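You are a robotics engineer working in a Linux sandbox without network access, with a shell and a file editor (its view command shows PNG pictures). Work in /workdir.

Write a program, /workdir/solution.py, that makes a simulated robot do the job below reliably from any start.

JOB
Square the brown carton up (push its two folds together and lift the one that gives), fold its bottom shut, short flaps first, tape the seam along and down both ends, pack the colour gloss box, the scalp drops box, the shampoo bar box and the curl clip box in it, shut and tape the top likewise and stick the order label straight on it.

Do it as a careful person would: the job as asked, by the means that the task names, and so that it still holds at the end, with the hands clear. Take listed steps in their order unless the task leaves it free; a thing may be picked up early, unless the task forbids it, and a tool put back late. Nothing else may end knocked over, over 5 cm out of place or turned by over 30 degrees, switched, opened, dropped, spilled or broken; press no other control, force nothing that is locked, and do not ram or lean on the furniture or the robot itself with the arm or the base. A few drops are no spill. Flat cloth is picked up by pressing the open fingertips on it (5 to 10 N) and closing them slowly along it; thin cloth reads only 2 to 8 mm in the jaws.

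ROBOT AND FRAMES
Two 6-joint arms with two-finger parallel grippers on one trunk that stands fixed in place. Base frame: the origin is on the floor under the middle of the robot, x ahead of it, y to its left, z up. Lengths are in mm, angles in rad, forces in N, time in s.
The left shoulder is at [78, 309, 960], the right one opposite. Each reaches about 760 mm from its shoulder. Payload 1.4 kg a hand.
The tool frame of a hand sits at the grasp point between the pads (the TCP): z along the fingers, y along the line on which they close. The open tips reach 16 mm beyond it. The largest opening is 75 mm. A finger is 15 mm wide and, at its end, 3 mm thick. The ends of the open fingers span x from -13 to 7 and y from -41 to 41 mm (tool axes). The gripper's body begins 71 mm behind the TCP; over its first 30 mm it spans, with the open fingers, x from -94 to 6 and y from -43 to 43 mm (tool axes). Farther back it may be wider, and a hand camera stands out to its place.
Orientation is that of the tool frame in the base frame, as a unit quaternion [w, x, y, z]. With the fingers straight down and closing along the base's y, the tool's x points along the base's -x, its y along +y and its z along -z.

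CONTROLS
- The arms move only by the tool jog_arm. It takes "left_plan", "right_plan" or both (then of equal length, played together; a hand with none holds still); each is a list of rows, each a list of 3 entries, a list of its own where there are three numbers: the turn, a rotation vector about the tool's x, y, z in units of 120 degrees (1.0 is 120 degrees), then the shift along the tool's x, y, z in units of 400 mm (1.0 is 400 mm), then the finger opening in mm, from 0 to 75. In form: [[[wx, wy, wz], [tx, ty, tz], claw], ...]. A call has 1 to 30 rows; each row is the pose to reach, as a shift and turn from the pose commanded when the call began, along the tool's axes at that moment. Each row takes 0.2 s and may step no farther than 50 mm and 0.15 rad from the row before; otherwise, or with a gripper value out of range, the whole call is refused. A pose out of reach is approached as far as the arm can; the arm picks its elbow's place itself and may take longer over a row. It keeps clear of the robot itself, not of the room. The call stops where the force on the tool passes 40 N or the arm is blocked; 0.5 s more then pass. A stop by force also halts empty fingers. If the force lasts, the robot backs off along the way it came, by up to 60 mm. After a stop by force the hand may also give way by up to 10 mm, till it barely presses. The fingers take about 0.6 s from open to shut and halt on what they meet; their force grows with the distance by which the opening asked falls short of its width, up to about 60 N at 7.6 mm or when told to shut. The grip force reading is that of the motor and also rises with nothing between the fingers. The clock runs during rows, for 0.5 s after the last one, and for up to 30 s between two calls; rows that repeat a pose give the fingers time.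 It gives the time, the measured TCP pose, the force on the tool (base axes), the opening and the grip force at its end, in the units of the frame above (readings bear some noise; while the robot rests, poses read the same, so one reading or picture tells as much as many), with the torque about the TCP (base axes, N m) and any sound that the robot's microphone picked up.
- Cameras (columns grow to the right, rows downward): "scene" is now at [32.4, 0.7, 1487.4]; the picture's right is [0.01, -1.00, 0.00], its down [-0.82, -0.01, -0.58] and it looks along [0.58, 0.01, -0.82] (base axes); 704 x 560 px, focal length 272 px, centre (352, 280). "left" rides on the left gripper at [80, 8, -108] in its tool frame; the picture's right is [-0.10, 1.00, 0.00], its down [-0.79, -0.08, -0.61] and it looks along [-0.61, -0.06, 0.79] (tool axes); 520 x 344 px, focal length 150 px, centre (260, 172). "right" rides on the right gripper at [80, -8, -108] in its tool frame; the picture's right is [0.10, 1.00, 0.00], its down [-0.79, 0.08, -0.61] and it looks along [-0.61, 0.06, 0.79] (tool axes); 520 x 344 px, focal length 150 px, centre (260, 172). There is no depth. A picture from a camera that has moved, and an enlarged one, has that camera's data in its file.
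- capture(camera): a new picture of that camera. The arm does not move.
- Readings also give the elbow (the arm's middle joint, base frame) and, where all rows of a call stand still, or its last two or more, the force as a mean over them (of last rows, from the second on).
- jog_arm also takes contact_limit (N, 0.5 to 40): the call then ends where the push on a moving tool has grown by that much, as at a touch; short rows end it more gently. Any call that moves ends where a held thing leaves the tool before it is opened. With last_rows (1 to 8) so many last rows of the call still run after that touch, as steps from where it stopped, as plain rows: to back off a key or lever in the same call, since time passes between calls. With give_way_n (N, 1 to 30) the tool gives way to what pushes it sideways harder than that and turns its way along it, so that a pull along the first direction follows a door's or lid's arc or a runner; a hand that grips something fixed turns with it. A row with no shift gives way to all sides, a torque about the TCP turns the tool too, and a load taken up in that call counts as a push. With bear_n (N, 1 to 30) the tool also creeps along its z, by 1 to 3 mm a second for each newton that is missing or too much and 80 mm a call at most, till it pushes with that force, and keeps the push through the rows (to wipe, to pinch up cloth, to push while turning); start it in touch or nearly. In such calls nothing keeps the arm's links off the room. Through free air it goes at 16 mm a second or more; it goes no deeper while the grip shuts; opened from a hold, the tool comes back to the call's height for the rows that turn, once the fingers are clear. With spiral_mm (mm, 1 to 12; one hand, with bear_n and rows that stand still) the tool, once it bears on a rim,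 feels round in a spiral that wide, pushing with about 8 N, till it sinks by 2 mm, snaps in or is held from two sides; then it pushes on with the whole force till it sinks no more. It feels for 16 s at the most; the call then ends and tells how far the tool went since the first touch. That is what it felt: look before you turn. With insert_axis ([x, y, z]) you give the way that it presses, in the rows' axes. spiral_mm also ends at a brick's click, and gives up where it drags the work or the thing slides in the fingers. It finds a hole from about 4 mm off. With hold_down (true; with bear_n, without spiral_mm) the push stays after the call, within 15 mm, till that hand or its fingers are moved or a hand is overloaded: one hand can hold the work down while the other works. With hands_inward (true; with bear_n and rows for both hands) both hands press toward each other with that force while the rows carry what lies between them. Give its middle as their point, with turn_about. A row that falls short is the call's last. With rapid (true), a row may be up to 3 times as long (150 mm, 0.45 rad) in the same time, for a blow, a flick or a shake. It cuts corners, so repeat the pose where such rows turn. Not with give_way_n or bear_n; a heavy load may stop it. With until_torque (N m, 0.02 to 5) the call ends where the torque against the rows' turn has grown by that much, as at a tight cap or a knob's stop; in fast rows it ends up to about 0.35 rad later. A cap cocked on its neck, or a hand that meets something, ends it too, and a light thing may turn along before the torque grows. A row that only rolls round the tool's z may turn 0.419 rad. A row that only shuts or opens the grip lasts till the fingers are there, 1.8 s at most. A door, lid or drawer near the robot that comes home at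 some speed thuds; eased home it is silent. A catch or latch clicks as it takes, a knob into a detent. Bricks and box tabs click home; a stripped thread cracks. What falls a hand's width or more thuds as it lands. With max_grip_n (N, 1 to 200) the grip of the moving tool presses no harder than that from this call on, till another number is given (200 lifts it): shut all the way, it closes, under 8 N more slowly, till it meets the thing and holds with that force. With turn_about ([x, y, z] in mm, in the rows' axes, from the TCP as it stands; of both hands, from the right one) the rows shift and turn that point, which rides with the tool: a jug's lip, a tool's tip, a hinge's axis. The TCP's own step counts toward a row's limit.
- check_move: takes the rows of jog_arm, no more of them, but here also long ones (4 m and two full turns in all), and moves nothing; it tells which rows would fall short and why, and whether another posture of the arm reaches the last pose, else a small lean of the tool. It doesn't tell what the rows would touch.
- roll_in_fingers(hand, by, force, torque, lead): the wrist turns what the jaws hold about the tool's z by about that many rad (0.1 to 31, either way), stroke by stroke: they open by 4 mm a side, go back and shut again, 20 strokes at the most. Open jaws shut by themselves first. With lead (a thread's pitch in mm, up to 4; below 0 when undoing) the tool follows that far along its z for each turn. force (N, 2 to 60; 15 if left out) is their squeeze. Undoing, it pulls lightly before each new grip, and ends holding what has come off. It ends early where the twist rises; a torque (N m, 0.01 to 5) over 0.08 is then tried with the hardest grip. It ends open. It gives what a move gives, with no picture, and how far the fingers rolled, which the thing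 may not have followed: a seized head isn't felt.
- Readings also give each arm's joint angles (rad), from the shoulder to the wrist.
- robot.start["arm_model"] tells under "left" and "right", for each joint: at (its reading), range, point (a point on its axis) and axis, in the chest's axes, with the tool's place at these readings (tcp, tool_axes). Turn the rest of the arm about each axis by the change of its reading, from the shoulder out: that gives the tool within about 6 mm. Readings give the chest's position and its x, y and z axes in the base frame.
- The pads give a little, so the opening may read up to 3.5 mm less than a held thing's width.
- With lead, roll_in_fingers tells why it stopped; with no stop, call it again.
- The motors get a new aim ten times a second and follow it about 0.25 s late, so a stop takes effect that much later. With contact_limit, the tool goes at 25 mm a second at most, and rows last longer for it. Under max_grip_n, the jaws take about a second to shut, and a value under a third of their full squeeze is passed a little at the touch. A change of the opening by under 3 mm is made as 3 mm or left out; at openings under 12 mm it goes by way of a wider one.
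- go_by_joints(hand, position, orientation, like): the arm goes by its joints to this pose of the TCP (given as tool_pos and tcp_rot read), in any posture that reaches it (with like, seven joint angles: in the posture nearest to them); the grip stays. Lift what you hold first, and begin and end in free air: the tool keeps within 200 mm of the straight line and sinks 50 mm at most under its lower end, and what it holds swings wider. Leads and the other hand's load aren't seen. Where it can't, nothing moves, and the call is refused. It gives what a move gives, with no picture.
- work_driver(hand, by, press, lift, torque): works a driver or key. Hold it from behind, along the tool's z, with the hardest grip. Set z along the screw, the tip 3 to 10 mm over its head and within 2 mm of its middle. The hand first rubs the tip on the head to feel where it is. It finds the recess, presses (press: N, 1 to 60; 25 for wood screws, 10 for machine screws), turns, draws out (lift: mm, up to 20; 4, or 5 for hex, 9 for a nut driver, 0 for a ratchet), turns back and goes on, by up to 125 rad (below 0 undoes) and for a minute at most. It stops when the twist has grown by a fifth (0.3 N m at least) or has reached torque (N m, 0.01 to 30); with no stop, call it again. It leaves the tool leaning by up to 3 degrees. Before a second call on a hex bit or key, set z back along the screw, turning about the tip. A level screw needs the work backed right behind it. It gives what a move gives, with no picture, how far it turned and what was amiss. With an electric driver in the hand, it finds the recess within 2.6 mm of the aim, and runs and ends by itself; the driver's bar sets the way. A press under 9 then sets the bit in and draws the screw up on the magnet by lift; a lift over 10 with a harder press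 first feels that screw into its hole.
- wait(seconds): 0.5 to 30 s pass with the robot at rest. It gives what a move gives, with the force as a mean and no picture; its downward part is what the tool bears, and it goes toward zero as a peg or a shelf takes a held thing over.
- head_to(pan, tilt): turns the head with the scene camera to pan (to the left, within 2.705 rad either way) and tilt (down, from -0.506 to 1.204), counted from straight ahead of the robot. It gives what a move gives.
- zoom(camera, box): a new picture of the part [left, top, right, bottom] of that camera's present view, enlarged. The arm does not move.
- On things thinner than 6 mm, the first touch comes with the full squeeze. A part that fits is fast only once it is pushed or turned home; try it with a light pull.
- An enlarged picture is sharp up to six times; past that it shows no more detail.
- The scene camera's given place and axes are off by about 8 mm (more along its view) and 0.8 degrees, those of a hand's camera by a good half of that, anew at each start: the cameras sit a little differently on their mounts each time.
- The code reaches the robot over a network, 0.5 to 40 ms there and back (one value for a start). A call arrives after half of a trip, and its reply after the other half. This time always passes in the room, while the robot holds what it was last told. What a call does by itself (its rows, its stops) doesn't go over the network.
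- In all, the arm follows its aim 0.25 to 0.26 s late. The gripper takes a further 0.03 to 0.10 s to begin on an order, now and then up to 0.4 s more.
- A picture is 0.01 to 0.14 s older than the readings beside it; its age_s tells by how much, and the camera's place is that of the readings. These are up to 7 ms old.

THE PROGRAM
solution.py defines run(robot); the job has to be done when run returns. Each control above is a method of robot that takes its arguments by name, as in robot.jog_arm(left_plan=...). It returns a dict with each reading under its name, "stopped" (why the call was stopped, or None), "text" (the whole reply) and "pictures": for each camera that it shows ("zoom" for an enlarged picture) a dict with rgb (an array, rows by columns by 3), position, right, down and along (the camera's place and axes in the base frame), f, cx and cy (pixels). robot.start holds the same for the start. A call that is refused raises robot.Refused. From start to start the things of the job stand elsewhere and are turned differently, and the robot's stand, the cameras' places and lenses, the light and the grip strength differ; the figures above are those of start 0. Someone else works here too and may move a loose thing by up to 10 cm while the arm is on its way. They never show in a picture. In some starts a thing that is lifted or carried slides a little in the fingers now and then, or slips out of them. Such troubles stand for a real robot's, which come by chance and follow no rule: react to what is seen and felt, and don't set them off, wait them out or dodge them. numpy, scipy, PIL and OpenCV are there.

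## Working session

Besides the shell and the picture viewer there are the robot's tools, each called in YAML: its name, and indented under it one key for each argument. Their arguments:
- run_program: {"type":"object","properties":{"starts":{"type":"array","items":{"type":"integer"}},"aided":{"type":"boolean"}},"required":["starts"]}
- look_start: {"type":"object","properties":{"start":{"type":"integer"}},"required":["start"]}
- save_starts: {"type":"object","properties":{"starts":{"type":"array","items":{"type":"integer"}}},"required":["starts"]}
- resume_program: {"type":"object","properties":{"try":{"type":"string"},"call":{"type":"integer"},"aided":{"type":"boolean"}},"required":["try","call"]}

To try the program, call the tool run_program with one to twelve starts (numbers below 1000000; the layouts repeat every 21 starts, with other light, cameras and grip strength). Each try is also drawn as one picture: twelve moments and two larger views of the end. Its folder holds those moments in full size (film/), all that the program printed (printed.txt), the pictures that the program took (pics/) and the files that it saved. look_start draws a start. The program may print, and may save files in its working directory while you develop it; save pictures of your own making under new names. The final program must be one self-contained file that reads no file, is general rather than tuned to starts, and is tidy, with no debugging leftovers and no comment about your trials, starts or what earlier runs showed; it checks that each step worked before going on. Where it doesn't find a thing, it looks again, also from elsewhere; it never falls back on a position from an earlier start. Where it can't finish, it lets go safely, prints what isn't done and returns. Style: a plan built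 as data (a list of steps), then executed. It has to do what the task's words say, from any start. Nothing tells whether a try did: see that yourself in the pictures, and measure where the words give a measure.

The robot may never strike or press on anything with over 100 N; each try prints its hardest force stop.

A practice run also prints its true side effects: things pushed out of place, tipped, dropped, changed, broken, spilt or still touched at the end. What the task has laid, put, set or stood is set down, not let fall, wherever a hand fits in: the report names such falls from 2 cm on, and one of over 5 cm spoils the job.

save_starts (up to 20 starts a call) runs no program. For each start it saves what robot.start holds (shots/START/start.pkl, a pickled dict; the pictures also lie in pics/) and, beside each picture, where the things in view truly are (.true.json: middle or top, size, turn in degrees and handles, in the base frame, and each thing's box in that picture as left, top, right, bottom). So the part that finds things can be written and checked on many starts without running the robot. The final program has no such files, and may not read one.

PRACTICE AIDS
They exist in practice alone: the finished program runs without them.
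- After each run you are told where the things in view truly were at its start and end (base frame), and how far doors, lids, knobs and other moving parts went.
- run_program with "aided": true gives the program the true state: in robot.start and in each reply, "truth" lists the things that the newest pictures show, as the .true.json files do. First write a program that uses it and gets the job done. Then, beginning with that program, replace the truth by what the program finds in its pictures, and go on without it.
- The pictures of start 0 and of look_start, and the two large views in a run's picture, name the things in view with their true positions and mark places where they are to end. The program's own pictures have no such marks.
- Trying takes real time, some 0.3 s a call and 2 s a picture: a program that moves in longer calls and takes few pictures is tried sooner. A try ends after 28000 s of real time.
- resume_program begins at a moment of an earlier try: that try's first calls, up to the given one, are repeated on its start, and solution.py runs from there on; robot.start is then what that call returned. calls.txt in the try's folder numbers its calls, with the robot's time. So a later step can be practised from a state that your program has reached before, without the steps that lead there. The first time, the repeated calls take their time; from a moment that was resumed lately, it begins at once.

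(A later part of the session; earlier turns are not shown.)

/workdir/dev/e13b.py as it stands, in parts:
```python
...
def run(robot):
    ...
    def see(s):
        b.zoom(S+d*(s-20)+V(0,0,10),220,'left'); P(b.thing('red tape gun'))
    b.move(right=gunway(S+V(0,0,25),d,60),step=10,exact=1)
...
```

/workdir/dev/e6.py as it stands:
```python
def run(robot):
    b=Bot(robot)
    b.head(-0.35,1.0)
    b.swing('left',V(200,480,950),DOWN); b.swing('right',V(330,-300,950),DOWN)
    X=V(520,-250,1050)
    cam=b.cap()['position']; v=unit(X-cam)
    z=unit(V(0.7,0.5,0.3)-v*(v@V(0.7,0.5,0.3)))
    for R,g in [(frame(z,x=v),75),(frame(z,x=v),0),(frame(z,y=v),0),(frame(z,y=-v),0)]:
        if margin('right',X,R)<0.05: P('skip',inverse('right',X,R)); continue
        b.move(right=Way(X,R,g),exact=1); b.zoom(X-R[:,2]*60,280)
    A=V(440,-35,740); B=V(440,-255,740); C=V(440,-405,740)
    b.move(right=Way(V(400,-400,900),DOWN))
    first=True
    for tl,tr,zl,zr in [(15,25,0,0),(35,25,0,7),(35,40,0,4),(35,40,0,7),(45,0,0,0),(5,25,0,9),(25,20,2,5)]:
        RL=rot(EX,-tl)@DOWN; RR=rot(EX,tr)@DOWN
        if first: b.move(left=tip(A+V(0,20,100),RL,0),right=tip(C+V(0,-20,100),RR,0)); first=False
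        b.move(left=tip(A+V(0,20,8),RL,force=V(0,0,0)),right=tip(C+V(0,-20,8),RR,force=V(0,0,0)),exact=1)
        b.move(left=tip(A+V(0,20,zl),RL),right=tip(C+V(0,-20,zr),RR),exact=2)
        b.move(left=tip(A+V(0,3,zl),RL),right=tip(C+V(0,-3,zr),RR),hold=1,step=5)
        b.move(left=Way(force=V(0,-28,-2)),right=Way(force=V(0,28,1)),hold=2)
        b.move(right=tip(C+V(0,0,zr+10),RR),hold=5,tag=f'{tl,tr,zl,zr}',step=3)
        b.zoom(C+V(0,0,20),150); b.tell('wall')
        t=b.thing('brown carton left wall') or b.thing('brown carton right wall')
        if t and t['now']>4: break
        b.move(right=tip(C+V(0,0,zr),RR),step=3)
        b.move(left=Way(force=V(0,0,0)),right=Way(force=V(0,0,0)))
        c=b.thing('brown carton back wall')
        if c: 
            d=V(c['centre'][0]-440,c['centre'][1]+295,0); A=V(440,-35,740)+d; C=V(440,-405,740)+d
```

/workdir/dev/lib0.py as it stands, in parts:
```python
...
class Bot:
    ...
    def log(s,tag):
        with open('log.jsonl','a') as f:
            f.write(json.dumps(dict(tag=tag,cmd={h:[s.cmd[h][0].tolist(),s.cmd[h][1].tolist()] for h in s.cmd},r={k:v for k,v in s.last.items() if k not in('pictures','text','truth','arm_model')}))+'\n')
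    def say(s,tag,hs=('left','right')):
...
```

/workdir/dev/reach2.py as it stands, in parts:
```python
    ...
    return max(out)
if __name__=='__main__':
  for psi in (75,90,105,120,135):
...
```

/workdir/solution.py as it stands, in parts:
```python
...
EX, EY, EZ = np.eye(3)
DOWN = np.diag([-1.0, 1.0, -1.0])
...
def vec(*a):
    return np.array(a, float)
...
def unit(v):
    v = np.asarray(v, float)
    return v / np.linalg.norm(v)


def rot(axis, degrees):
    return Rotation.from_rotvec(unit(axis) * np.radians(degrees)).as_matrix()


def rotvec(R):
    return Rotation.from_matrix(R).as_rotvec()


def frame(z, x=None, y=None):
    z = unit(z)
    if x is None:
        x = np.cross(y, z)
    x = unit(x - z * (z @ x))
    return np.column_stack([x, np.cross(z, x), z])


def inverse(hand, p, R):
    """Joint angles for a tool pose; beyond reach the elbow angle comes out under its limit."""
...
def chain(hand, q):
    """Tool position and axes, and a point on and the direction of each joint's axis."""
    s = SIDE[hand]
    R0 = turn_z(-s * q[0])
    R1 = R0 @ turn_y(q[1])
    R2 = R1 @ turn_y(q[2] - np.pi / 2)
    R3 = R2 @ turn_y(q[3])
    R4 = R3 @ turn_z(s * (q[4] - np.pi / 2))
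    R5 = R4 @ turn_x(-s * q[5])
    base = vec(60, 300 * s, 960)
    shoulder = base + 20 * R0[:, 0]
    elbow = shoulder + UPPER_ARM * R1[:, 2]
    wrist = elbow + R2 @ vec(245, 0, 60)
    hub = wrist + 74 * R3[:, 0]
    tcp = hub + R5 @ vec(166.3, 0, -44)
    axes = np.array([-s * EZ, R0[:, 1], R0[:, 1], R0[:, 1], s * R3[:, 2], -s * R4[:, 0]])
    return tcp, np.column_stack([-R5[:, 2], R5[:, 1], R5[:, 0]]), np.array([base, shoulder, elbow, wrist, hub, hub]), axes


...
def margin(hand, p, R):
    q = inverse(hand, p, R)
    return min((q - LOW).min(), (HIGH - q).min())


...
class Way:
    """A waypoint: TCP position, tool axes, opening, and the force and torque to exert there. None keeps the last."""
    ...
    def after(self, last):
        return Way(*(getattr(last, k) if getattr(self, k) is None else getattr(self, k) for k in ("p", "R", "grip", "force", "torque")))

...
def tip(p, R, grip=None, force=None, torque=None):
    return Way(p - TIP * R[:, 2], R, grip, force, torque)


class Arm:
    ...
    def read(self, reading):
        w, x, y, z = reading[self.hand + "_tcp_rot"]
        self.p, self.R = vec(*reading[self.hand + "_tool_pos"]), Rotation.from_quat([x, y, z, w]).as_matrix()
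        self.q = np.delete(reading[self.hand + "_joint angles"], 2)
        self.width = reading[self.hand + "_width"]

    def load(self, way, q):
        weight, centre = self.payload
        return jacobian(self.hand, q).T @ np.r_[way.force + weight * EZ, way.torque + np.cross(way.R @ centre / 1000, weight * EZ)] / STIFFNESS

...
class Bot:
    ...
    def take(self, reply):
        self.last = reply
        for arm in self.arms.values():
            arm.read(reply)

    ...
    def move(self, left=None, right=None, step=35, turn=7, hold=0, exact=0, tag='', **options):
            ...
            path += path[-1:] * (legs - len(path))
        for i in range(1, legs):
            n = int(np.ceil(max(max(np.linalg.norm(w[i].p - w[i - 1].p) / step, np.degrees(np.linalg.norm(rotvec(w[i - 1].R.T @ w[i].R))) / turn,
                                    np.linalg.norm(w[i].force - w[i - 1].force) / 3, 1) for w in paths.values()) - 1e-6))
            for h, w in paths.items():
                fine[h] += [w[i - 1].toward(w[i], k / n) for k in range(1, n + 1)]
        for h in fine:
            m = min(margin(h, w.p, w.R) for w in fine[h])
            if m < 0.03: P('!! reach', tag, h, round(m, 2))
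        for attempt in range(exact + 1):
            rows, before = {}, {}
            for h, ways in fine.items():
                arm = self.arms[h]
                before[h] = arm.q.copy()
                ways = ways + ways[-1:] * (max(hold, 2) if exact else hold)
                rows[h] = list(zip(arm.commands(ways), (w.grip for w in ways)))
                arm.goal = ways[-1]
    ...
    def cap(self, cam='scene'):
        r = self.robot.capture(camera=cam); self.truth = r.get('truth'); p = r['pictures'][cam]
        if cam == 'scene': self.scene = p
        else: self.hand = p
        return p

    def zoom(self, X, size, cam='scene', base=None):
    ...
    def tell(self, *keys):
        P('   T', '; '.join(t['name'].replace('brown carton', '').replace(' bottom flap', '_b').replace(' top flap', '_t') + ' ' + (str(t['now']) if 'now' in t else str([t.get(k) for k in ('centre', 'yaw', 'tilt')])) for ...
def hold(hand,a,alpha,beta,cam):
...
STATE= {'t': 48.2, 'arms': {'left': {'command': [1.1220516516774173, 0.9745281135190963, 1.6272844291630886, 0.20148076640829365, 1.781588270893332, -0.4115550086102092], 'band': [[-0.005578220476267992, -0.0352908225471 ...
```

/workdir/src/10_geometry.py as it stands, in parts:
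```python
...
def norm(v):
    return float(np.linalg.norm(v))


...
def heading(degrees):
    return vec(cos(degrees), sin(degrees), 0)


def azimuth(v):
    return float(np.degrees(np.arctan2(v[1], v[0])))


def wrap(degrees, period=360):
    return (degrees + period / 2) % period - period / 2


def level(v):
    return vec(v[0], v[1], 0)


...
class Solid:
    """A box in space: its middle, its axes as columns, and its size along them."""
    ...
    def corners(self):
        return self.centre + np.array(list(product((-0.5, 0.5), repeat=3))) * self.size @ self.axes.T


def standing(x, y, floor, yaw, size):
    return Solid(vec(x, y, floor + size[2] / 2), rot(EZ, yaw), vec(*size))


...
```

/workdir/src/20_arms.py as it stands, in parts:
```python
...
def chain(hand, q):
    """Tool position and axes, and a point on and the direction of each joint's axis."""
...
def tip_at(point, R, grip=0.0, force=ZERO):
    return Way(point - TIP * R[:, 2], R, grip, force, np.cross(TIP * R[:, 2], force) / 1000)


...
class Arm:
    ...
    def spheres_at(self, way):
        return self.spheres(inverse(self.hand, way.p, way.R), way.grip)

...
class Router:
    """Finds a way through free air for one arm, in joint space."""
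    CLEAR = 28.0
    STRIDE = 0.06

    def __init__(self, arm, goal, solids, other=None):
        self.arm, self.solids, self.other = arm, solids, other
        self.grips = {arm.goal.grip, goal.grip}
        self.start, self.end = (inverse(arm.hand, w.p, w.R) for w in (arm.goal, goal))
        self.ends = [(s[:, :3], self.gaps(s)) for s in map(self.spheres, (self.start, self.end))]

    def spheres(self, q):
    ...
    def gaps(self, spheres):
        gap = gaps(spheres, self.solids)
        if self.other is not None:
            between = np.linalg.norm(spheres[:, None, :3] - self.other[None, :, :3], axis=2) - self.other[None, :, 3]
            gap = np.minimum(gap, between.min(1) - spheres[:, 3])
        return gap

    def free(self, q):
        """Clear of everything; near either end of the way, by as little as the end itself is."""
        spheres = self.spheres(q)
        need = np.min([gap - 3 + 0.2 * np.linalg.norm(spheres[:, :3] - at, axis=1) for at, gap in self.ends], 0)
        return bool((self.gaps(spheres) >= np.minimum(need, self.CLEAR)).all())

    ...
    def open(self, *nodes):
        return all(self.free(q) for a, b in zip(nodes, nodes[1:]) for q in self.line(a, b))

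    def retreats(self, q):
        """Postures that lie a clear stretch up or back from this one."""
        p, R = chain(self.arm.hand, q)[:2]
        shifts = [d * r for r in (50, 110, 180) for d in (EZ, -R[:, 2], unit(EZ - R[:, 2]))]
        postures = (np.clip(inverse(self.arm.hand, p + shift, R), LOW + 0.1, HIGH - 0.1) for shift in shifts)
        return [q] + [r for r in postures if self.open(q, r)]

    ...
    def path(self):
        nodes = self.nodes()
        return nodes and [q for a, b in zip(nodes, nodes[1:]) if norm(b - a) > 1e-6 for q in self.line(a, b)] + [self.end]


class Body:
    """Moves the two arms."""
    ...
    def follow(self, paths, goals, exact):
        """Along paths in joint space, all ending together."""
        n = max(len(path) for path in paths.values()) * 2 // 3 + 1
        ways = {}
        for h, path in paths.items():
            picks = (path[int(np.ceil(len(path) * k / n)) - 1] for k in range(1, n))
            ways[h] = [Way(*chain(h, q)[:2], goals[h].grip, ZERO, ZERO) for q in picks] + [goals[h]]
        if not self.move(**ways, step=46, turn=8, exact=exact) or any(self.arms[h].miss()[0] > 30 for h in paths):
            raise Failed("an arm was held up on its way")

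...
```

```bash
cd /workdir; cat > src/30_things.py <<'E'
# ---------------------------------------------------------------- the things of the job

TABLE = 740.0
LENGTH, WIDTH, HEIGHT, BOARD, FLAP = 220.0, 150.0, 96.0, 3.5, 76.0
WALLS = ("front", "right", "back", "left")
BOTTOM, TOP = -1, 1
BOXES = {"colour gloss box": (36, 125, 36), "scalp drops box": (36, 100, 36), "shampoo bar box": (50, 70, 30), "curl clip box": (45, 65, 25)}


@dataclass
class Carton:
    """Its axes run along the front wall from right to left, from front to back, and from bottom to top.

    The angle between its walls is 2 when it is flat; a flap's angle is 0 in line with its wall and 90 when shut.
    """
    centre: np.ndarray
    axes: np.ndarray
    angle: float = 90.0
    flaps: dict = field(default_factory=lambda: dict.fromkeys(product(WALLS, (BOTTOM, TOP)), 0.0))

    @property
    def along(self):
        return self.axes[:, 0]

    def creases(self):
        """The middles of the four creases between the walls, from the front wall's left end round."""
        long, short = LENGTH * self.along, WIDTH * (sin(self.angle) * self.axes[:, 1] - cos(self.angle) * self.along)
        return [self.centre + (i * long + j * short) / 2 for i, j in ((1, -1), (-1, -1), (-1, 1), (1, 1))]

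    def wall(self, name):
        """A wall, with its x along it, its y inward and its z toward the top."""
        k = WALLS.index(name)
        a, b = (self.creases() * 2)[k:k + 2]
        axes = frame(self.axes[:, 2], x=a - b)
        return Solid((a + b) / 2 - axes[:, 1] * BOARD / 2, axes, vec(norm(a - b), BOARD, HEIGHT - (0, 8)[k % 2]))

    def hinge(self, name, end):
        """The middle of a flap's crease, the way its wall runs on from there, and the way inward."""
        wall = self.wall(name)
        return wall.at(0, 0, end * wall.size[2] / 2), end * wall.axes[:, 2], wall.axes[:, 1]

    def on_flap(self, name, end, angle, radius, off=0.0):
        """A point so far from a flap's crease and so far off its outer face, with the flap at this angle."""
        point, on, inward = self.hinge(name, end)
        return point + radius * (cos(angle) * on + sin(angle) * inward) + (BOARD / 2 + off) * (sin(angle) * on - cos(angle) * inward)

    def flap(self, name, end):
        wall, point = self.wall(name), self.hinge(name, end)[0]
        middle = self.on_flap(name, end, self.flaps[name, end], FLAP / 2, -BOARD / 2)
        return Solid(middle, frame(middle - point, x=wall.axes[:, 0]), vec(wall.size[0] - 4, BOARD, FLAP))

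    def solids(self):
        return [self.wall(name) for name in WALLS] + [self.flap(*key) for key in self.flaps]

    def floor(self):
        return min(solid.corners()[:, 2].min() for solid in self.solids())

    def put(self, xy, axes=None, **changes):
        """The same carton at rest on the table somewhere else."""
        there = replace(self, centre=vec(xy[0], xy[1], 0), axes=self.axes if axes is None else axes, **changes)
        return replace(there, centre=there.centre + (TABLE - there.floor()) * EZ)

    def folded(self, names, end, angle):
        return replace(self, flaps={**self.flaps, **{(name, end): angle for name in names}})

    def sheared(self, angle):
        """At another angle, with the front wall where it is."""
        there = replace(self, angle=angle)
        return replace(there, centre=self.centre + self.creases()[0] - there.creases()[0])


E
cat > src/60_job.py <<'E'
# ---------------------------------------------------------------- the job

class Job:
    """What is known of the table, and the means to look and to move."""

    def __init__(self, robot):
        self.body = Body(robot)
        self.things = {}
        self.carton = None

    def solids(self, *without):
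        trunk = Solid(vec(-40, 0, 900), np.eye(3), vec(200, 200, 1400))
        return [trunk] + [solid for name, solid in self.things.items() if name not in without] + ([] if "carton" in without else self.carton.solids())

    def travel(self, exact=0, without=(), **goals):
        self.body.travel(self.solids(*without), exact, **goals)

    def aim(self, hand, points, wanted, within, solids, grip=0.0, across=None):
        """Tool axes, pointing about as wanted, with which the fingertips reach all these points in comfort."""
        base = frame(wanted, x=unit(np.cross(wanted, vec(0.3, 0.9, 0.1))))
        leans = [(0, 0)] + list(product(np.linspace(0, within, 4)[1:], range(0, 360, 45)))
        best = (-np.inf, None)
        for lean, side in leans:
            z = base @ vec(sin(lean) * cos(side), sin(lean) * sin(side), cos(lean))
            options = [frame(z, y=s * across) for s in (1, -1)] if across is not None else [rot(z, roll) @ frame(z, x=base[:, 0]) for roll in range(0, 360, 30)]
            for R in options:
                if 1 - lean / 150 > best[0]:
                    score = min(self.body.ease(hand, [tip_at(p, R, grip) for p in points], solids, ignore=12), 1) - lean / 150
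                    best = max(best, (score, R), key=lambda pair: pair[0])
        log("aim", hand, round(best[0], 2), best[1][:, 2].round(2).tolist(), best[1][:, 0].round(2).tolist())
        return best[1]


E
cat > dev/harness.py <<'E'

# ================================================================ development harness
import pickle, base64, time, traceback, json
np.set_printoptions(precision=1, suppress=True, linewidth=200)


def log(*a):
    with open('out.txt', 'a') as f: print(*a, file=f)


class Proxy:
    def __init__(self, robot, n=0):
        self.r, self.n, self.start, self.Refused = robot, n, robot.start, robot.Refused
        self.truth = robot.start.get('truth')
    def __getattr__(self, name):
        f = getattr(self.r, name)
        def call(**k):
            self.n += 1
            out = f(**k)
            if out.get('truth') is not None and name in ('capture', 'zoom'):
                self.truth = out['truth']
                with open('truth.jsonl', 'a') as g: g.write(json.dumps(dict(n=self.n, truth=out['truth'])) + '\n')
            if out.get('stopped'): log('  STOP', self.n, out['text'][:200].replace('\n', ' '))
            return out
        return call
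    def __reduce__(self): return (dict, ())


_move = Body.move
def move(self, left=None, right=None, tag='', **k):
    for h, ws in (('left', left), ('right', right)):
        if ws is not None:
            last = self.arms[h].goal; m = 9
            for w in ws if isinstance(ws, list) else [ws]:
                last = w.after(last); m = min(m, margin(h, last))
            if m < 0.04: log('  !! reach', tag, h, round(m, 2))
    ok = _move(self, left, right, **k)
    if tag:
        for h, ws in (('left', left), ('right', right)):
            a = self.arms[h]
            if ws is not None: log(f"  {tag} #{self.robot.n} t={self.last['t']} {h[0]} tip={a.tip} e={a.p - a.goal.p} re={np.degrees(rotvec(a.R @ a.goal.R.T))} w={a.width}")
    return ok
Body.move = move


def project(pic, X):
    d = np.asarray(X, float) - pic["position"]
    z = d @ pic["along"]
    return np.stack([pic["cx"] + pic["f"] * (d @ pic["right"]) / z, pic["cy"] + pic["f"] * (d @ pic["down"]) / z], -1)


def peek(job, X, size, cam='scene'):
    """zoom picture round X"""
    robot = job.body.robot
    if cam != 'scene' or getattr(job, '_scene', None) is None:
        base = robot.capture(camera=cam)['pictures'][cam]
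        base = dict(base, shape=base['rgb'].shape, rgb=None)
        if cam == 'scene': job._scene = base
    else: base = job._scene
    u, v = project(base, X); H, W = base['shape'][:2]
    w = min(W, size * base['f'] / ((np.array(X) - base['position']) @ base['along'])); h = w * H / W
    u = np.clip(u, w / 2, W - w / 2); v = np.clip(v, h / 2, H - h / 2)
    return robot.zoom(camera=cam, box=[int(u - w / 2), int(v - h / 2), int(u + w / 2), int(v + h / 2)])['pictures']['zoom']


def true_carton(truth, prior):
    T = {t['name'].replace('brown carton', '').strip(): t for t in truth if t['name'].startswith('brown carton')}
    c = replace(prior, flaps=dict(prior.flaps))
    for w in ('right', 'left', 'back'):
        if w + ' wall' in T: c.angle = T[w + ' wall']['now'] if w != 'back' else 180 - T['back wall']['now']
    for (w, e) in c.flaps:
        k = f"{w} {'top' if e > 0 else 'bottom'} flap"
        if k in T: c.flaps[w, e] = T[k]['now']
    def at(x): return replace(c, centre=c.centre + x[:3], axes=Rotation.from_rotvec(x[3:] / 100).as_matrix() @ c.axes)
    def res(x):
        m = at(x); r = [x * 0.01]
        for w in WALLS:
            k = '' if w == 'front' else w + ' wall'
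            if k in T: r.append(m.wall(w).centre - T[k]['centre'])
            for e in (-1, 1):
                k = f"{w} {'top' if e > 0 else 'bottom'} flap"
                if k in T: r.append(m.hinge(w, e)[0] - T[k]['pivot'])
        return np.concatenate(r)
    s = optimize.least_squares(res, np.zeros(6))
    return at(s.x), float(np.abs(s.fun).max()), T


def see(job, tag='', size=620, keep=True):
    peek(job, job.carton.centre, size)
    c, err, T = true_carton(job.body.robot.truth, job.carton)
    fl = ' '.join(f"{k.split()[0][0]}{k.split()[1][0]}={t['now']:.0f}" for k, t in sorted(T.items()) if 'flap' in k)
    up = c.axes[:, np.argmax(np.abs(c.axes[2]))]; up = up * np.sign(up[2])
    log(f"  SEE {tag} #{job.body.robot.n} c={c.centre} psi={azimuth(c.along):.1f} up={(up[:2]*57.3)} ang={c.angle:.1f} {fl} err={err:.1f}")
    if keep: job.carton = c
    return c


def true_survey(job):
    robot = job.body.robot
    job.body.take(robot.head_to(pan=-0.3, tilt=0.95))
    job.body.travel([standing(800, 0, 0, 0, (1100, 2000, 800))], left=Way(vec(300, 430, 960), DOWN, OPEN), right=Way(vec(200, -560, 960), rot(EZ, -45) @ DOWN, OPEN))
    truth = robot.capture(camera='scene')['truth']
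    T = {t['name']: t for t in robot.start['truth'] + truth}
    log({k: (t.get('centre'), t.get('size'), t.get('yaw')) for k, t in T.items() if not k.startswith('brown carton ')})
    for k in list(BOXES) + ['label feeder', 'carton leaflet', 'red tape gun']:
        if k in T: job.things[k] = Solid(vec(*T[k]['centre']), rot(EZ, T[k]['yaw']), vec(*T[k]['size']))
    job.things.setdefault('carton leaflet', standing(769, -240, TABLE, -90, (420, 193, 265)))
    job.things['table'] = standing(280 + 400, 0, 0, 0, (800, 2000, TABLE))
    a = heading(T['brown carton']['yaw'] + 180)
    prior = Carton(vec(*T['brown carton']['centre']) - 75 * a, np.column_stack([a, EZ, np.cross(a, EZ)]), 2.0)
    job.carton = true_carton(list(T.values()), prior)[0]


def run(robot):
    g = globals()
    first = 0
    if g.get('STATE'):
        first, n, job = pickle.loads(base64.b64decode(STATE))
        job = thaw(job); job.body.robot = Proxy(robot, n)
        job.body.last = dict(job.body.last)
    else:
        job = Job(Proxy(robot))
    names = [s[0] for s in STEPS]
    if isinstance(first, str): first = names.index(first) + 1
    for name, step, *args in STEPS[first:]:
        t0 = time.process_time()
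        try:
            step(job, *args)
        except Exception:
            log(traceback.format_exc()[-900:]); print('failed in', name); return
        log(f"== {name} done #{job.body.robot.n} t={job.body.last['t']} cpu={time.process_time() - t0:.1f}")
        job.body.last = {k: v for k, v in job.body.last.items() if k not in ('pictures', 'truth', 'arm_model')}
        with open(f'state_{name}.txt', 'w') as f:
            f.write(f"{job.body.robot.n} " + base64.b64encode(pickle.dumps((name, job.body.robot.n, freeze(job)))).decode())


def freeze(o):
    if isinstance(o, Proxy): return None
    if isinstance(o, np.ndarray): return ('__array__', o.tolist(), o.shape, str(o.dtype))
    if isinstance(o, dict): return {k: freeze(v) for k, v in o.items()}
    if isinstance(o, list): return [freeze(v) for v in o]
    if isinstance(o, tuple): return tuple(freeze(v) for v in o)
    if isinstance(o, np.generic): return o.item()
    if type(o).__name__ in globals() and hasattr(o, '__dict__'): return ('__obj__', type(o).__name__, freeze(vars(o)))
    return o


def thaw(o):
    if isinstance(o, tuple) and o and isinstance(o[0], str) and o[0] == '__array__': return np.array(o[1], o[3]).reshape(o[2])
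    if isinstance(o, tuple) and o and isinstance(o[0], str) and o[0] == '__obj__':
        x = object.__new__(globals()[o[1]]); x.__dict__.update(thaw(o[2]))
        if isinstance(x, Body): x.left, x.right = x.arms['left'], x.arms['right']
        return x
    if isinstance(o, dict): return {k: thaw(v) for k, v in o.items()}
    if isinstance(o, list): return [thaw(v) for v in o]
    if isinstance(o, tuple): return tuple(thaw(v) for v in o)
    return o

E
cat > dev/mk.sh <<'E'
#!/bin/bash
# mk.sh experiment.py [run step] : solution.py = src/* + harness + experiment (+ the state after that step of that run)
cd /workdir
cat src/[1-8]*.py dev/harness.py $1 > solution.py
if [ -n "$2" ]; then d=$(ls -d runs/$2*); read n s < $d/state_$3.txt; echo "STATE='$s'" >> solution.py; echo "resume $(basename $d) call $n: $(grep "^$n " $d/calls.txt)"; fi
python3 -m py_compile solution.py; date
E
cat > dev/fake.py <<'E'
"""Dry run of solution.py on a perfect, empty robot: checks plans and reach without the simulator."""
import sys, pickle, os, json, numpy as np
from scipy.spatial.transform import Rotation
os.makedirs('/tmp/fake', exist_ok=True); os.chdir('/tmp/fake')
if os.path.exists('out.txt'): os.remove('out.txt')
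G = {'__name__': 'solution'}
import types; M = types.ModuleType('solution'); sys.modules['solution'] = M; G = M.__dict__
exec(compile(open('/workdir/solution.py').read(), 'solution.py', 'exec'), G)
class Fake:
    class Refused(Exception): pass
    def __init__(s, k):
        s.start = pickle.load(open(f'/workdir/shots/{k}/start.pkl', 'rb')); s.t = 0
        d = json.load(open(f'/workdir/shots/{k}/pics/000_scene.true.json')); s.start['truth'] = d if isinstance(d, list) else d['things']
    def reply(s):
        b = s.body; out = dict(t=round(s.t, 1), stopped=None, text='')
        for h, a in b.arms.items():
            q = np.clip(G['inverse'](h, a.goal.p, a.goal.R), G['LOW'], G['HIGH']); p, R = G['chain'](h, q)[:2]; x, y, z, w = Rotation.from_matrix(R).as_quat()
            out.update({h + '_tool_pos': p, h + '_tcp_rot': [w, x, y, z], h + '_joint angles': np.insert(q, 2, 0), h + '_width': a.goal.grip, h + '_force': [0, 0, 0]})
        return out
    def jog_arm(s, **k): s.t += 0.5 + 0.2 * len(k.get('left_plan') or k.get('right_plan')); return s.reply()
    def wait(s, seconds): s.t += seconds; return s.reply()
    def head_to(s, **k): s.t += 1; return s.reply()
    def capture(s, camera): return dict(truth=s.start['truth'], pictures=s.start['pictures'])
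f = Fake(int(sys.argv[1]) if len(sys.argv) > 1 else 12)
_play = G['Body'].play
def play(self, *a, **k): f.body = self; return _play(self, *a, **k)
G['Body'].play = play
_init = G['Body'].__init__
def init(self, r): _init(self, r); f.body = self
G['Body'].__init__ = init
_thaw = G['thaw']
def thaw(o):
    x = _thaw(o)
    if isinstance(x, G['Body']): f.body = x
    return x
G['thaw'] = thaw
G['peek'] = lambda *a, **k: None
G['see'] = lambda job, *a, **k: job.carton
G['Arm'].learn = lambda *a: None
G['run'](f)
print(open('out.txt').read())
E
cat > src/70_carton.py <<'E'
# ---------------------------------------------------------------- squaring and turning the carton

def square_up(job):
    body, flat = job.body, job.carton
    along = unit(level(flat.along))
    away = np.cross(along, EZ)
    left_fold, hinge, right_fold, _ = flat.creases()
    ledge = level(left_fold) - 100 * along - (HEIGHT / 2 + FLAP) * away + TABLE * EZ
    fold = level(right_fold) + TABLE * EZ
    pin = frame(0.5 * away - 0.4 * along - EZ, y=away)
    steep, slant = frame(sin(25) * along - cos(25) * EZ, x=-away), frame(0.3 * away + 0.7 * along - 0.7 * EZ, x=-away)

    def arc(angle, radius):
        return level(hinge) + TABLE * EZ + radius * (sin(angle) * EZ - cos(angle) * along)

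    job.travel(left=tip_at(ledge - 14 * away + 35 * EZ, pin), right=tip_at(fold - 20 * along + 35 * EZ, steep))
    body.move(tip_at(ledge - 10 * away + 10 * EZ, pin), tip_at(fold - 20 * along + 10 * EZ, steep), exact=1)
    body.move(tip_at(ledge - 10 * away, pin, force=-2 * EZ), tip_at(fold - 20 * along, steep, force=-2 * EZ), hold=2, tag='table')
    table = body.left.tip[2] - TABLE
    for depth in (-10, 0, 6, 10, 14):
        body.move(tip_at(ledge + depth * away + (table + 6.5) * EZ, pin), exact=3)
    body.move(tip_at(ledge + 15 * away + (table + 3) * EZ, pin, force=away - 12 * EZ), hold=2, tag='press')
    body.move(right=tip_at(fold + 8 * along, steep, force=2 * along - EZ), step=4, hold=2, tag='touch')
    body.move(right=[tip_at(arc(angle, 141), frame(sin(tilt) * along - cos(tilt) * EZ, x=-away), force=3 * along + EZ)
                     for angle, tilt in ((6, 25), (13, 32), (21, 45))], step=3, turn=2, hold=1, tag='lift')
    see(job, 'lifted')
    body.move(right=[tip_at(arc(angle, radius), slant, force=push * along + EZ)
                     for angle, radius, push in ((30, 135, 3), (42, 125, 3), (60, 120, 1), (80, 120, 1), (100, 120, 0), (120, 105, 0))], step=8, turn=3, hold=1)
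    see(job, 'over')
    body.wait(8)
    body.move(right=[tip_at(arc(angle, 105), slant) for angle in (100, 80, 60, 45, 35)], step=12)
    body.move(tip_at(ledge - 15 * away + 15 * EZ, pin), step=15)
    job.carton = flat.sheared(60)
    see(job, 'rest')


def pinch_ways(carton, spot, spin, lean, camera, pivot, force, off=0.0):
    """Both hands on the end walls at a spot (across, up): the left one's open fingertips, and the right one's shut tip as a pivot."""
    left, right = carton.wall("left"), carton.wall("right")
    inward, across, up = left.axes[:, 1], -left.axes[:, 0], left.axes[:, 2]
    shift = spot[0] * across + spot[1] * up
    R = frame(cos(lean) * inward + sin(lean) * (cos(spin) * across + sin(spin) * up), x=-camera * inward)
    bear = 0.5 * EZ * (force > 0)
    return (tip_at(left.centre + shift - (BOARD / 2 + off) * inward, R, OPEN, bear - force * carton.along),
            tip_at(right.centre + shift + (BOARD / 2 + off) * inward, pivot, 0.0, bear + force * carton.along))


def tumble(job, xy, yaw):
    """Lift the carton between the hands, turn its near side up and set it down at this place."""
    body, carton = job.body, job.carton
    start = carton.sheared(90)
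    twist = wrap(yaw - azimuth(start.along))
    course = []
    for f, share, lift in ((0, 0, 0), (0, 0, 25), (0.2, 0.1, 22), (0.4, 0.35, 20), (0.6, 0.65, 20), (0.8, 0.9, 22), (1, 1, 25), (1, 1, 0)):
        there = start.put(start.centre[:2] + share * (vec(*xy) - start.centre[:2]), rot(EZ, share * twist) @ rot(start.along, 90 * f) @ start.axes)
        course.append(replace(there, centre=there.centre + lift * EZ))
    others = job.solids("carton")
    near, down = (start.axes[:, 1:].T @ v for v in (np.cross(EZ, start.along), -EZ))
    spot = 12 * near - 12 * down
    along = heading(azimuth(start.along) + twist / 2)
    pivot = job.aim("right", [pinch_ways(c, spot, 0, 10, 1, DOWN, 0)[1].tip for c in course], along - 0.8 * EZ, 30, others + start.solids() + course[-1].solids())

    def ease(grasp):
        return min(body.ease("left", [pinch_ways(c, spot, *grasp, pivot, 0)[0]], others + c.solids(), ignore=12) for c in course[::2] + course[-1:])

    spins = [np.degrees(np.arctan2(*(sin(b) * down - cos(b) * near)[::-1])) for b in (25, 35, 45, 55)]
    grasp = max(product(spins, (10, 18, 26, 34, 42), (1, -1)), key=ease)
    log('grasp', grasp, round(ease(grasp), 2))

    def both(carton, force, off=0.0):
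        return pinch_ways(carton, spot, *grasp, pivot, force, off)

    def carry(cartons, force, **options):
        body.move(*map(list, zip(*(both(c, force) for c in cartons))), **options)

    left, right = both(start, 0, 25)[0], pinch_ways(carton, spot, *grasp, pivot, 0, 25)[1]
    job.travel(left=left, right=right, exact=1)
    see(job, 'ready', keep=False)
    body.move(both(start, 0)[0], [pinch_ways(carton.sheared(a), spot, *grasp, pivot, 0)[1] for a in np.linspace(carton.angle, 90, 4)], step=8)
    carry([start], 4, hold=2, tag='squeeze')
    see(job, 'squeezed', keep=False)
    carry(course[1:4], 4, step=14, turn=4)
    job.carton = course[3]; see(job, 'half', keep=False)
    carry(course[4:-1], 4, step=14, turn=4, hold=1, tag='turned')
    job.carton = course[-2]; see(job, 'turned', keep=False)
    carry([replace(course[-1], centre=course[-1].centre - 5 * EZ)], 4, step=5, hold=2, tag='down')
    job.carton = course[-1]; see(job, 'down', keep=False)
    body.move(*both(course[-1], 0, 8), step=4, hold=2)
    body.move(*both(course[-1], 0, 35), step=12)
    see(job, 'free')


E
cat > dev/x1.py <<'E'
STEPS=[('survey',true_survey),('square',square_up),('turn1',tumble,(440,-200),110)]
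E
dev/mk.sh dev/x1.py; time python3 dev/fake.py
```

```text
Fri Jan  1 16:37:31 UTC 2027
failed in turn1
{'brown carton': ([440.0, -145.0, 742.0], [220.0, 96.0, 4.0], -90.0), 'colour gloss box': ([359.0, 245.0, 758.0], [36.0, 125.0, 36.0], 14.0), 'scalp drops box': ([491.0, 96.0, 758.0], [36.0, 100.0, 36.0], 84.0), 'shampoo bar box': ([310.0, 81.0, 755.0], [50.0, 70.0, 30.0], -53.0), 'curl clip box': ([533.0, 201.0, 752.0], [45.0, 65.0, 25.0], -28.0), 'order label': ([590.0, 80.0, 815.0], [76.0, 114.0, 0.0], -90.0), 'label feeder': ([616.0, 80.0, 777.0], [120.0, 118.0, 75.0], -90.0)}
== survey done #3 t=5.5 cpu=0.1
  table #7 t=15.9 l tip=[ 306.  -135.1  740. ] e=[-0.  0. -0.] re=[0. 0. 0.] w=0.0
  table #7 t=15.9 r tip=[ 440. -425.  740.] e=[-0.  0.  0.] re=[-0.  0.  0.] w=0.0
  press #13 t=23.5 l tip=[ 331.  -135.1  743. ] e=[ 0. -0. -0.] re=[-0.  0.  0.] w=0.0
  touch #14 t=25.8 r tip=[ 440. -397.  740.] e=[ 0. -0.  0.] re=[-0.  0.  0.] w=0.0
  lift #15 t=30.1 r tip=[ 440.  -386.7  790.5] e=[ 0.  0. -0.] re=[0. 0. 0.] w=0.0
== square done #20 t=51.3 cpu=0.2
aim right -0.15 [0.01, 0.72, -0.7] [-0.87, -0.34, -0.36]
grasp (np.float64(135.0), 10, -1) -0.99
Traceback (most recent call last):
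  File "solution.py", line 800, in run
    step(job, *args)
    ~~~~^^^^^^^^^^^^
  File "solution.py", line 657, in tumble
    job.travel(left=left, right=right, exact=1)
    ~~~~~~~~~~^^^^^^^^^^^^^^^^^^^^^^^^^^^^^^^^^
  File "solution.py", line 563, in travel
    self.body.travel(self.solids(*without), exact, **goals)
    ~~~~~~~~~~~~~~~~^^^^^^^^^^^^^^^^^^^^^^^^^^^^^^^^^^^^^^^
  File "solution.py", line 467, in travel
    raise Failed("no free way for the arm")
solution.Failed: no free way for the arm


real	0m1.731s
user	0m1.775s
sys	0m0.065s
```

```bash
cd /workdir; sed -i 's/inward, across, up = left.axes\[:, 1\], -left.axes\[:, 0\], left.axes\[:, 2\]/across, inward, up = left.axes.T/' src/70_carton.py
python3 - <<'E'
import re
s=open('/workdir/src/30_things.py').read()
print(s[s.index('    def wall'):s.index('    def hinge')])
E
cat > /tmp/t.py <<'E'
import sys,types
M=types.ModuleType('s'); sys.modules['s']=M; exec(open('/workdir/solution.py').read(),M.__dict__); from s import *
c=Carton(vec(440,-145,818),np.column_stack([EY,EZ,EX]))
for w in WALLS: print(w,c.wall(w).centre,c.wall(w).axes.T.tolist())
E
dev/mk.sh dev/x1.py; python3 /tmp/t.py;  python3 dev/fake.py | tail -22
```

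```text
    def wall(self, name):
        """A wall, with its x along it, its y inward and its z toward the top."""
        k = WALLS.index(name)
        a, b = (self.creases() * 2)[k:k + 2]
        axes = frame(self.axes[:, 2], x=a - b)
        return Solid((a + b) / 2 - axes[:, 1] * BOARD / 2, axes, vec(norm(a - b), BOARD, HEIGHT - (0, 8)[k % 2]))


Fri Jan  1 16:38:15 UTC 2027
front [ 440.  -145.   741.2] [[0.0, 1.0, 0.0], [0.0, 0.0, 1.0], [1.0, 0.0, 0.0]]
right [ 440.  -256.8  818. ] [[0.0, 0.0, -1.0], [-0.0, 1.0, 0.0], [1.0, 0.0, 0.0]]
back [ 440.  -145.   894.8] [[0.0, -1.0, 0.0], [0.0, 0.0, -1.0], [1.0, 0.0, 0.0]]
left [440.  -33.2 818. ] [[0.0, 0.0, 1.0], [0.0, -1.0, 0.0], [1.0, 0.0, 0.0]]
  table #7 t=15.9 r tip=[ 440. -425.  740.] e=[-0.  0.  0.] re=[-0.  0.  0.] w=0.0
  press #13 t=23.5 l tip=[ 331.  -135.1  743. ] e=[ 0. -0. -0.] re=[-0.  0.  0.] w=0.0
  touch #14 t=25.8 r tip=[ 440. -397.  740.] e=[ 0. -0.  0.] re=[-0.  0.  0.] w=0.0
  lift #15 t=30.1 r tip=[ 440.  -386.7  790.5] e=[ 0.  0. -0.] re=[0. 0. 0.] w=0.0
== square done #20 t=51.3 cpu=0.2
aim right -0.12 [0.03, 0.8, -0.6] [0.02, 0.6, 0.8]
grasp (np.float64(145.0), 34, 1) 1.1
Traceback (most recent call last):
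  File "solution.py", line 800, in run
    step(job, *args)
    ~~~~^^^^^^^^^^^^
  File "solution.py", line 657, in tumble
    job.travel(left=left, right=right, exact=1)
    ~~~~~~~~~~^^^^^^^^^^^^^^^^^^^^^^^^^^^^^^^^^
  File "solution.py", line 563, in travel
    self.body.travel(self.solids(*without), exact, **goals)
    ~~~~~~~~~~~~~~~~^^^^^^^^^^^^^^^^^^^^^^^^^^^^^^^^^^^^^^^
  File "solution.py", line 467, in travel
    raise Failed("no free way for the arm")
solution.Failed: no free way for the arm
```

```bash
cd /workdir; cat > dev/imp.py <<'E'
import sys,types
M=types.ModuleType('s'); sys.modules['s']=M; exec(compile(open('/workdir/solution.py').read(),'solution.py','exec'),M.__dict__)
E
cat > /tmp/t.py <<'E'
exec(open('/workdir/dev/imp.py').read()); from s import *
np.set_printoptions(precision=2)
for p in (vec(428,-258,830),vec(440,-258,900),vec(478,-305,876),vec(478,-305,900)):
  for z in (vec(.3,.7,-.7),vec(.5,.7,-.5),vec(.6,.7,-.3),vec(0,.7,-.7)):
    w=tip_at(p,frame(z,x=-EX)); q=inverse('right',w.p,w.R); print(p,z,q,round(margin('right',w),2))
E
python3 /tmp/t.py
```

```text
[ 428. -258.  830.] [ 0.3  0.7 -0.7] [-0.25  0.54  1.92  0.52  0.76 -0.05] 0.72
[ 428. -258.  830.] [ 0.5  0.7 -0.5] [-0.32  0.47  2.23 -0.03  0.6   0.21] 0.56
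[ 428. -258.  830.] [ 0.6  0.7 -0.3] [-0.38  0.57  2.42 -0.63  0.45  0.58] 0.42
[ 428. -258.  830.] [ 0.   0.7 -0.7] [-0.21  0.8   1.47  1.07  0.81 -0.29] 0.46
[ 440. -258.  900.] [ 0.3  0.7 -0.7] [-0.24  0.44  1.75  0.77  0.76 -0.04] 0.72
[ 440. -258.  900.] [ 0.5  0.7 -0.5] [-0.31  0.31  2.1   0.25  0.6   0.22] 0.57
[ 440. -258.  900.] [ 0.6  0.7 -0.3] [-0.36  0.33  2.34 -0.34  0.46  0.6 ] 0.43
[ 440. -258.  900.] [ 0.   0.7 -0.7] [-0.2   0.75  1.26  1.32  0.81 -0.28] 0.21
[ 478. -305.  876.] [ 0.3  0.7 -0.7] [-0.33  0.68  1.47  0.91  0.75 -0.17] 0.63
[ 478. -305.  876.] [ 0.5  0.7 -0.5] [-0.39  0.54  1.84  0.39  0.57  0.09] 0.53
[ 478. -305.  876.] [ 0.6  0.7 -0.3] [-0.44  0.55  2.08 -0.17  0.41  0.46] 0.37
[ 478. -305.  876.] [ 0.   0.7 -0.7] [-0.28  1.05  0.82  1.54  0.82 -0.39] -0.01
[ 478. -305.  900.] [ 0.3  0.7 -0.7] [-0.33  0.65  1.42  0.99  0.75 -0.17] 0.55
[ 478. -305.  900.] [ 0.5  0.7 -0.5] [-0.39  0.49  1.81  0.47  0.57  0.09] 0.53
[ 478. -305.  900.] [ 0.6  0.7 -0.3] [-0.44  0.48  2.06 -0.08  0.41  0.46] 0.37
[ 478. -305.  900.] [ 0.   0.7 -0.7] [-0.28  1.05  0.73  1.64  0.82 -0.39] -0.1
```

```bash
cd /workdir; python3 - <<'E'
import re
p='/workdir/src/20_arms.py'; s=open(p).read()
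i=s.index('    def ease(')
s=s[:i]+'''    def ease(self, hand, stations, ignore=0, enough=-np.inf):
        """How comfortably the arm takes these waypoints, each among its solids: 1 with room to spare, 0 at a limit or in touch."""
        ease = min(margin(hand, way) for way, _ in stations) / 0.3
        for way, solids in stations:
            if ease > enough and solids:
                ease = min(ease, gaps(self.arms[hand].spheres_at(way)[ignore:], solids).min() / 25)
        return ease


'''
open(p,'w').write(s)
p='/workdir/src/60_job.py'; s=open(p).read()
s=s.replace("def aim(self, hand, points, wanted, within, solids, grip=0.0, across=None):","def aim(self, hand, stations, wanted, within, grip=0.0, across=None):")
s=s.replace("reach all these points in comfort","reach all these points, each among its solids, in comfort")
s=s.replace("self.body.ease(hand, [tip_at(p, R, grip) for p in points], solids, ignore=12)","self.body.ease(hand, [(tip_at(p, R, grip), solids) for p, solids in stations], 12, best[0])")
open(p,'w').write(s)
p='/workdir/src/70_carton.py'; s=open(p).read()
s=s.replace('''[pinch_ways(c, spot, 0, 10, 1, DOWN, 0)[1].tip for c in course], along - 0.8 * EZ, 30, others + start.solids() + course[-1].solids())''','''[(pinch_ways(c, spot, 0, 10, 1, DOWN, 0)[1].tip, solids) for c, solids in among], along - 0.8 * EZ, 30)''')
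s=s.replace('''    others = job.solids("carton")
    near''','''    among = [(c, job.solids("carton") + c.solids()) for c in course[::2] + course[-1:]]
    near''')
s=s.replace('''min(body.ease("left", [pinch_ways(c, spot, *grasp, pivot, 0)[0]], others + c.solids(), ignore=12) for c in course[::2] + course[-1:])''','''body.ease("left", [(pinch_ways(c, spot, *grasp, pivot, 0)[0], solids) for c, solids in among], 12)''')
open(p,'w').write(s)
E
dev/mk.sh dev/x1.py;  python3 dev/fake.py | tail -22
```

```text
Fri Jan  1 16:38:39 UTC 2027
  table #7 t=15.9 r tip=[ 440. -425.  740.] e=[-0.  0.  0.] re=[-0.  0.  0.] w=0.0
  press #13 t=23.5 l tip=[ 331.  -135.1  743. ] e=[ 0. -0. -0.] re=[-0.  0.  0.] w=0.0
  touch #14 t=25.8 r tip=[ 440. -397.  740.] e=[ 0. -0.  0.] re=[-0.  0.  0.] w=0.0
  lift #15 t=30.1 r tip=[ 440.  -386.7  790.5] e=[ 0.  0. -0.] re=[0. 0. 0.] w=0.0
== square done #20 t=51.3 cpu=0.2
aim right 0.87 [0.2, 0.81, -0.55] [0.04, 0.55, 0.83]
grasp (np.float64(145.0), 34, 1) 1.1
Traceback (most recent call last):
  File "solution.py", line 801, in run
    step(job, *args)
    ~~~~^^^^^^^^^^^^
  File "solution.py", line 658, in tumble
    job.travel(left=left, right=right, exact=1)
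    ~~~~~~~~~~^^^^^^^^^^^^^^^^^^^^^^^^^^^^^^^^^
  File "solution.py", line 564, in travel
    self.body.travel(self.solids(*without), exact, **goals)
    ~~~~~~~~~~~~~~~~^^^^^^^^^^^^^^^^^^^^^^^^^^^^^^^^^^^^^^^
  File "solution.py", line 467, in travel
    raise Failed("no free way for the arm")
solution.Failed: no free way for the arm
```

```bash
cd /workdir; python3 - <<'E'
p='/workdir/src/20_arms.py'; s=open(p).read()
s=s.replace('''            picks = (path[int(np.ceil(len(path) * k / n)) - 1] for k in range(1, n))
            ways[h] = [Way(*chain(h, q)[:2], goals[h].grip, ZERO, ZERO) for q in picks] + [goals[h]]
''','''            ways[h] = [Way(*chain(h, path[int(np.ceil(len(path) * k / n)) - 1])[:2], goals[h].grip if 3 * k > n else None, ZERO, ZERO)
                       for k in range(1, n)] + [goals[h]]
''')
open(p,'w').write(s)
p='/workdir/src/70_carton.py'; s=open(p).read()
s=s.replace('''    body.move(tip_at(ledge - 15 * away + 15 * EZ, pin), step=15)
''','''    body.move([tip_at(ledge - 15 * away + 15 * EZ, pin), tip_at(ledge - 45 * away + 40 * EZ, pin)], tip_at(arc(30, 170), slant), step=15)
''')
open(p,'w').write(s)
p='/workdir/dev/harness.py'; s=open(p).read()
s=s.replace('''def project(pic''','''_nodes = Router.nodes
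def nodes(self):
    out = _nodes(self)
    if out is None: log('  no route', self.arm.hand, [(int(g.argmin()), round(float(g.min()))) for _, g in self.ends], len(self.retreats(self.start)), len(self.retreats(self.end)), self.start.round(2).tolist(), self.end.round(2).tolist())
    return out
Router.nodes = nodes


def project(pic''',1)
open(p,'w').write(s)
E
dev/mk.sh dev/x1.py;  python3 dev/fake.py | tail -22
```

```text
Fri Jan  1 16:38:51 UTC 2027
  lift #15 t=30.1 r tip=[ 440.  -386.7  790.5] e=[ 0.  0. -0.] re=[0. 0. 0.] w=0.0
== square done #20 t=51.9 cpu=0.2
aim right 0.87 [0.2, 0.81, -0.55] [0.04, 0.55, 0.83]
grasp (np.float64(145.0), 34, 1) 1.1
  no route left [(30, 14), (23, 46)] 1 10 [1.26, 0.72, 1.7, 0.23, 1.87, -0.3] [0.56, 0.47, 2.33, -0.66, 1.01, -1.03]
  no route left [(30, 14), (23, 46)] 1 10 [1.26, 0.72, 1.7, 0.23, 1.87, -0.3] [0.56, 0.47, 2.33, -0.66, 1.01, -1.03]
  no route left [(30, 14), (23, 46)] 1 10 [1.26, 0.72, 1.7, 0.23, 1.87, -0.3] [0.56, 0.47, 2.33, -0.66, 1.01, -1.03]
Traceback (most recent call last):
  File "solution.py", line 809, in run
    step(job, *args)
    ~~~~^^^^^^^^^^^^
  File "solution.py", line 658, in tumble
    job.travel(left=left, right=right, exact=1)
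    ~~~~~~~~~~^^^^^^^^^^^^^^^^^^^^^^^^^^^^^^^^^
  File "solution.py", line 564, in travel
    self.body.travel(self.solids(*without), exact, **goals)
    ~~~~~~~~~~~~~~~~^^^^^^^^^^^^^^^^^^^^^^^^^^^^^^^^^^^^^^^
  File "solution.py", line 467, in travel
    raise Failed("no free way for the arm")
solution.Failed: no free way for the arm
```

```bash
cd /workdir; python3 - <<'E'
p='/workdir/src/20_arms.py'; s=open(p).read()
s=s.replace('''    CLEAR = 28.0
''','')
s=s.replace('''        self.grips = {''','''        self.clear = 28.0
        self.grips = {''')
s=s.replace("self.CLEAR","self.clear")
s=s.replace('''        nodes = self.nodes()
''','''        nodes = self.nodes()
        if nodes is None:
            self.clear = 10.0
            nodes = self.nodes()
''')
s=s.replace("gap - 3 + 0.2 *","gap - 4 + 0.15 *")
open(p,'w').write(s)
p='/workdir/src/60_job.py'; s=open(p).read()
s=s.replace("Solid(vec(-40, 0, 900), np.eye(3), vec(200, 200, 1400))","Solid(vec(-60, 0, 900), np.eye(3), vec(160, 140, 1400))")
open(p,'w').write(s)
E
dev/mk.sh dev/x1.py;  python3 dev/fake.py | tail -12
```

```text
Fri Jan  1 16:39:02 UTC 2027
  lift #14 t=28.0 r tip=[ 440.  -386.7  790.5] e=[ 0.  0. -0.] re=[0. 0. 0.] w=0.0
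== square done #19 t=49.8 cpu=0.2
aim right 0.87 [0.2, 0.81, -0.55] [0.04, 0.55, 0.83]
grasp (np.float64(145.0), 34, 1) 1.1
  squeeze #22 t=59.1 l tip=[428.  -31.4 830.5] e=[-0. -0. -0.] re=[-0. -0. -0.] w=75.0
  squeeze #22 t=59.1 r tip=[ 428.  -258.4  830.9] e=[-0.  0.  0.] re=[ 0. -0. -0.] w=0.0
  turned #24 t=65.7 l tip=[412.4 -89.2 901. ] e=[ 0.  0. -0.] re=[-0.  0. -0.] w=75.0
  turned #24 t=65.7 r tip=[ 490.1 -302.5  901.4] e=[-0.  0.  0.] re=[-0.  0.  0.] w=0.0
  down #25 t=67.8 l tip=[412.4 -89.2 871. ] e=[ 0. -0.  0.] re=[-0.  0. -0.] w=75.0
  down #25 t=67.8 r tip=[ 490.1 -302.5  871.4] e=[ 0.  0. -0.] re=[-0.  0.  0.] w=0.0
== turn1 done #27 t=70.4 cpu=0.3
```

run_program:
  starts: [12]
  aided: true

```text
start 12: the program ran to its end; ended at 86 s after 46 calls; force stops 0; side effects: po carton back is still touched; picture: runs/024_start12/film.png
truly, at the start (base frame, mm): brown carton middle [440.0, -145.0, 742.0], turned -90.0 degrees; colour gloss box middle [359.0, 245.0, 758.0], turned 14.0 degrees; brown carton inside top [398.0, -145.0, 818.0], turned -90.0 degrees; scalp drops box middle [491.0, 96.0, 758.0], turned 84.0 degrees; shampoo bar box middle [310.0, 81.0, 755.0], turned -53.0 degrees; curl clip box middle [533.0, 201.0, 752.0], turned -28.0 degrees; order label middle [590.0, 80.0, 815.0], turned -90.0 degrees; brown carton left bottom flap middle [358.0, -110.0, 748.0], turned to 0.0 degrees (shut 90.0, open 0.0); brown carton front bottom flap middle [354.0, -145.0, 742.0], turned to 0.0 degrees (shut 90.0, open 0.0); brown carton left wall middle [440.0, -110.0, 748.0], turned to 2.0 degrees (shut 90.0, open 0.0); brown carton back bottom flap middle [354.0, -295.0, 751.0], turned to 0.0 degrees (shut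 90.0, open 0.0); brown carton left top flap middle [522.0, -110.0, 748.0], turned to 0.0 degrees (shut 90.0, open 0.0); brown carton front top flap middle [526.0, -145.0, 742.0], turned to 0.0 degrees (shut 90.0, open 0.0); brown carton back wall middle [440.0, -295.0, 751.0], turned to 178.0 degrees (shut 90.0, open 0.0); brown carton back top flap middle [526.0, -295.0, 751.0], turned to 0.0 degrees (shut 90.0, open 0.0); label feeder middle [616.0, 80.0, 777.0], turned -90.0 degrees
truly, at the end (base frame, mm): brown carton middle [404.0, -25.0, 742.0], turned -69.0 degrees; colour gloss box middle [359.0, 245.0, 758.0], turned 14.0 degrees; scalp drops box middle [492.0, 134.0, 758.0], turned 73.0 degrees; shampoo bar box middle [308.0, 88.0, 755.0], turned -62.0 degrees; curl clip box middle [533.0, 201.0, 752.0], turned -28.0 degrees; order label middle [590.0, 80.0, 815.0], turned -90.0 degrees; brown carton back wall middle [435.0, -110.0, 865.0], turned to 127.1 degrees (shut 90.0, open 0.0); brown carton back bottom flap middle [354.0, -140.0, 865.0], turned to 0.1 degrees (shut 90.0, open 0.0); brown carton back top flap middle [516.0, -79.0, 865.0], turned to 0.1 degrees (shut 90.0, open 0.0); brown carton left wall middle [380.0, 37.0, 805.0], turned to 52.9 degrees (shut 90.0, open 0.0); brown carton left bottom flap middle [303.0, 8.0, 804.0], turned to 1.3 degrees (shut 90.0, open 0.0); brown carton right wall middle [459.0, -172.0, 802.0], turned to 52.9 degrees (shut 90.0, open 0.0); brown carton left top flap middle [458.0, 65.0, 804.0], turned to 1.5 degrees (shut 90.0, open 0.0); brown carton front bottom flap middle [323.0, -55.0, 743.0], turned to 1.2 degrees (shut 90.0, open 0.0); brown carton right bottom flap middle [381.0, -201.0, 802.0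], turned to 0.3 degrees (shut 90.0, open 0.0); brown carton front top flap middle [485.0, 5.0, 742.0], turned to 0.3 degrees (shut 90.0, open 0.0)
truly, parts that move: brown carton left bottom flap turns from 90 (shut) to 0 (open) degrees: 0 at the start, 0 to 1.3 on the way, 1.3 at the end; brown carton front bottom flap turns from 90 (shut) to 0 (open) degrees: 0 at the start, 0 to 1.3 on the way, 1.2 at the end; brown carton left wall turns from 90 (shut) to 0 (open) degrees: 2 at the start, 2 to 118.6 on the way, 52.9 at the end; brown carton back bottom flap turns from 90 (shut) to 0 (open) degrees: 0 at the start, 0 to 0.1 on the way, 0.1 at the end; brown carton left top flap turns from 90 (shut) to 0 (open) degrees: 0 at the start, 0 to 1.5 on the way, 1.5 at the end; brown carton front top flap turns from 90 (shut) to 0 (open) degrees: 0 at the start, 0 to 0.3 on the way, 0.3 at the end; brown carton back wall turns from 90 (shut) to 0 (open) degrees: 178 at the start, 60.7 to 178 on the way, 127.1 at the end; brown carton back top flap turns from 90 (shut) to 0 (open) degrees: 0 at the start, 0 to 0.1 on the way, 0.1 at the end
```

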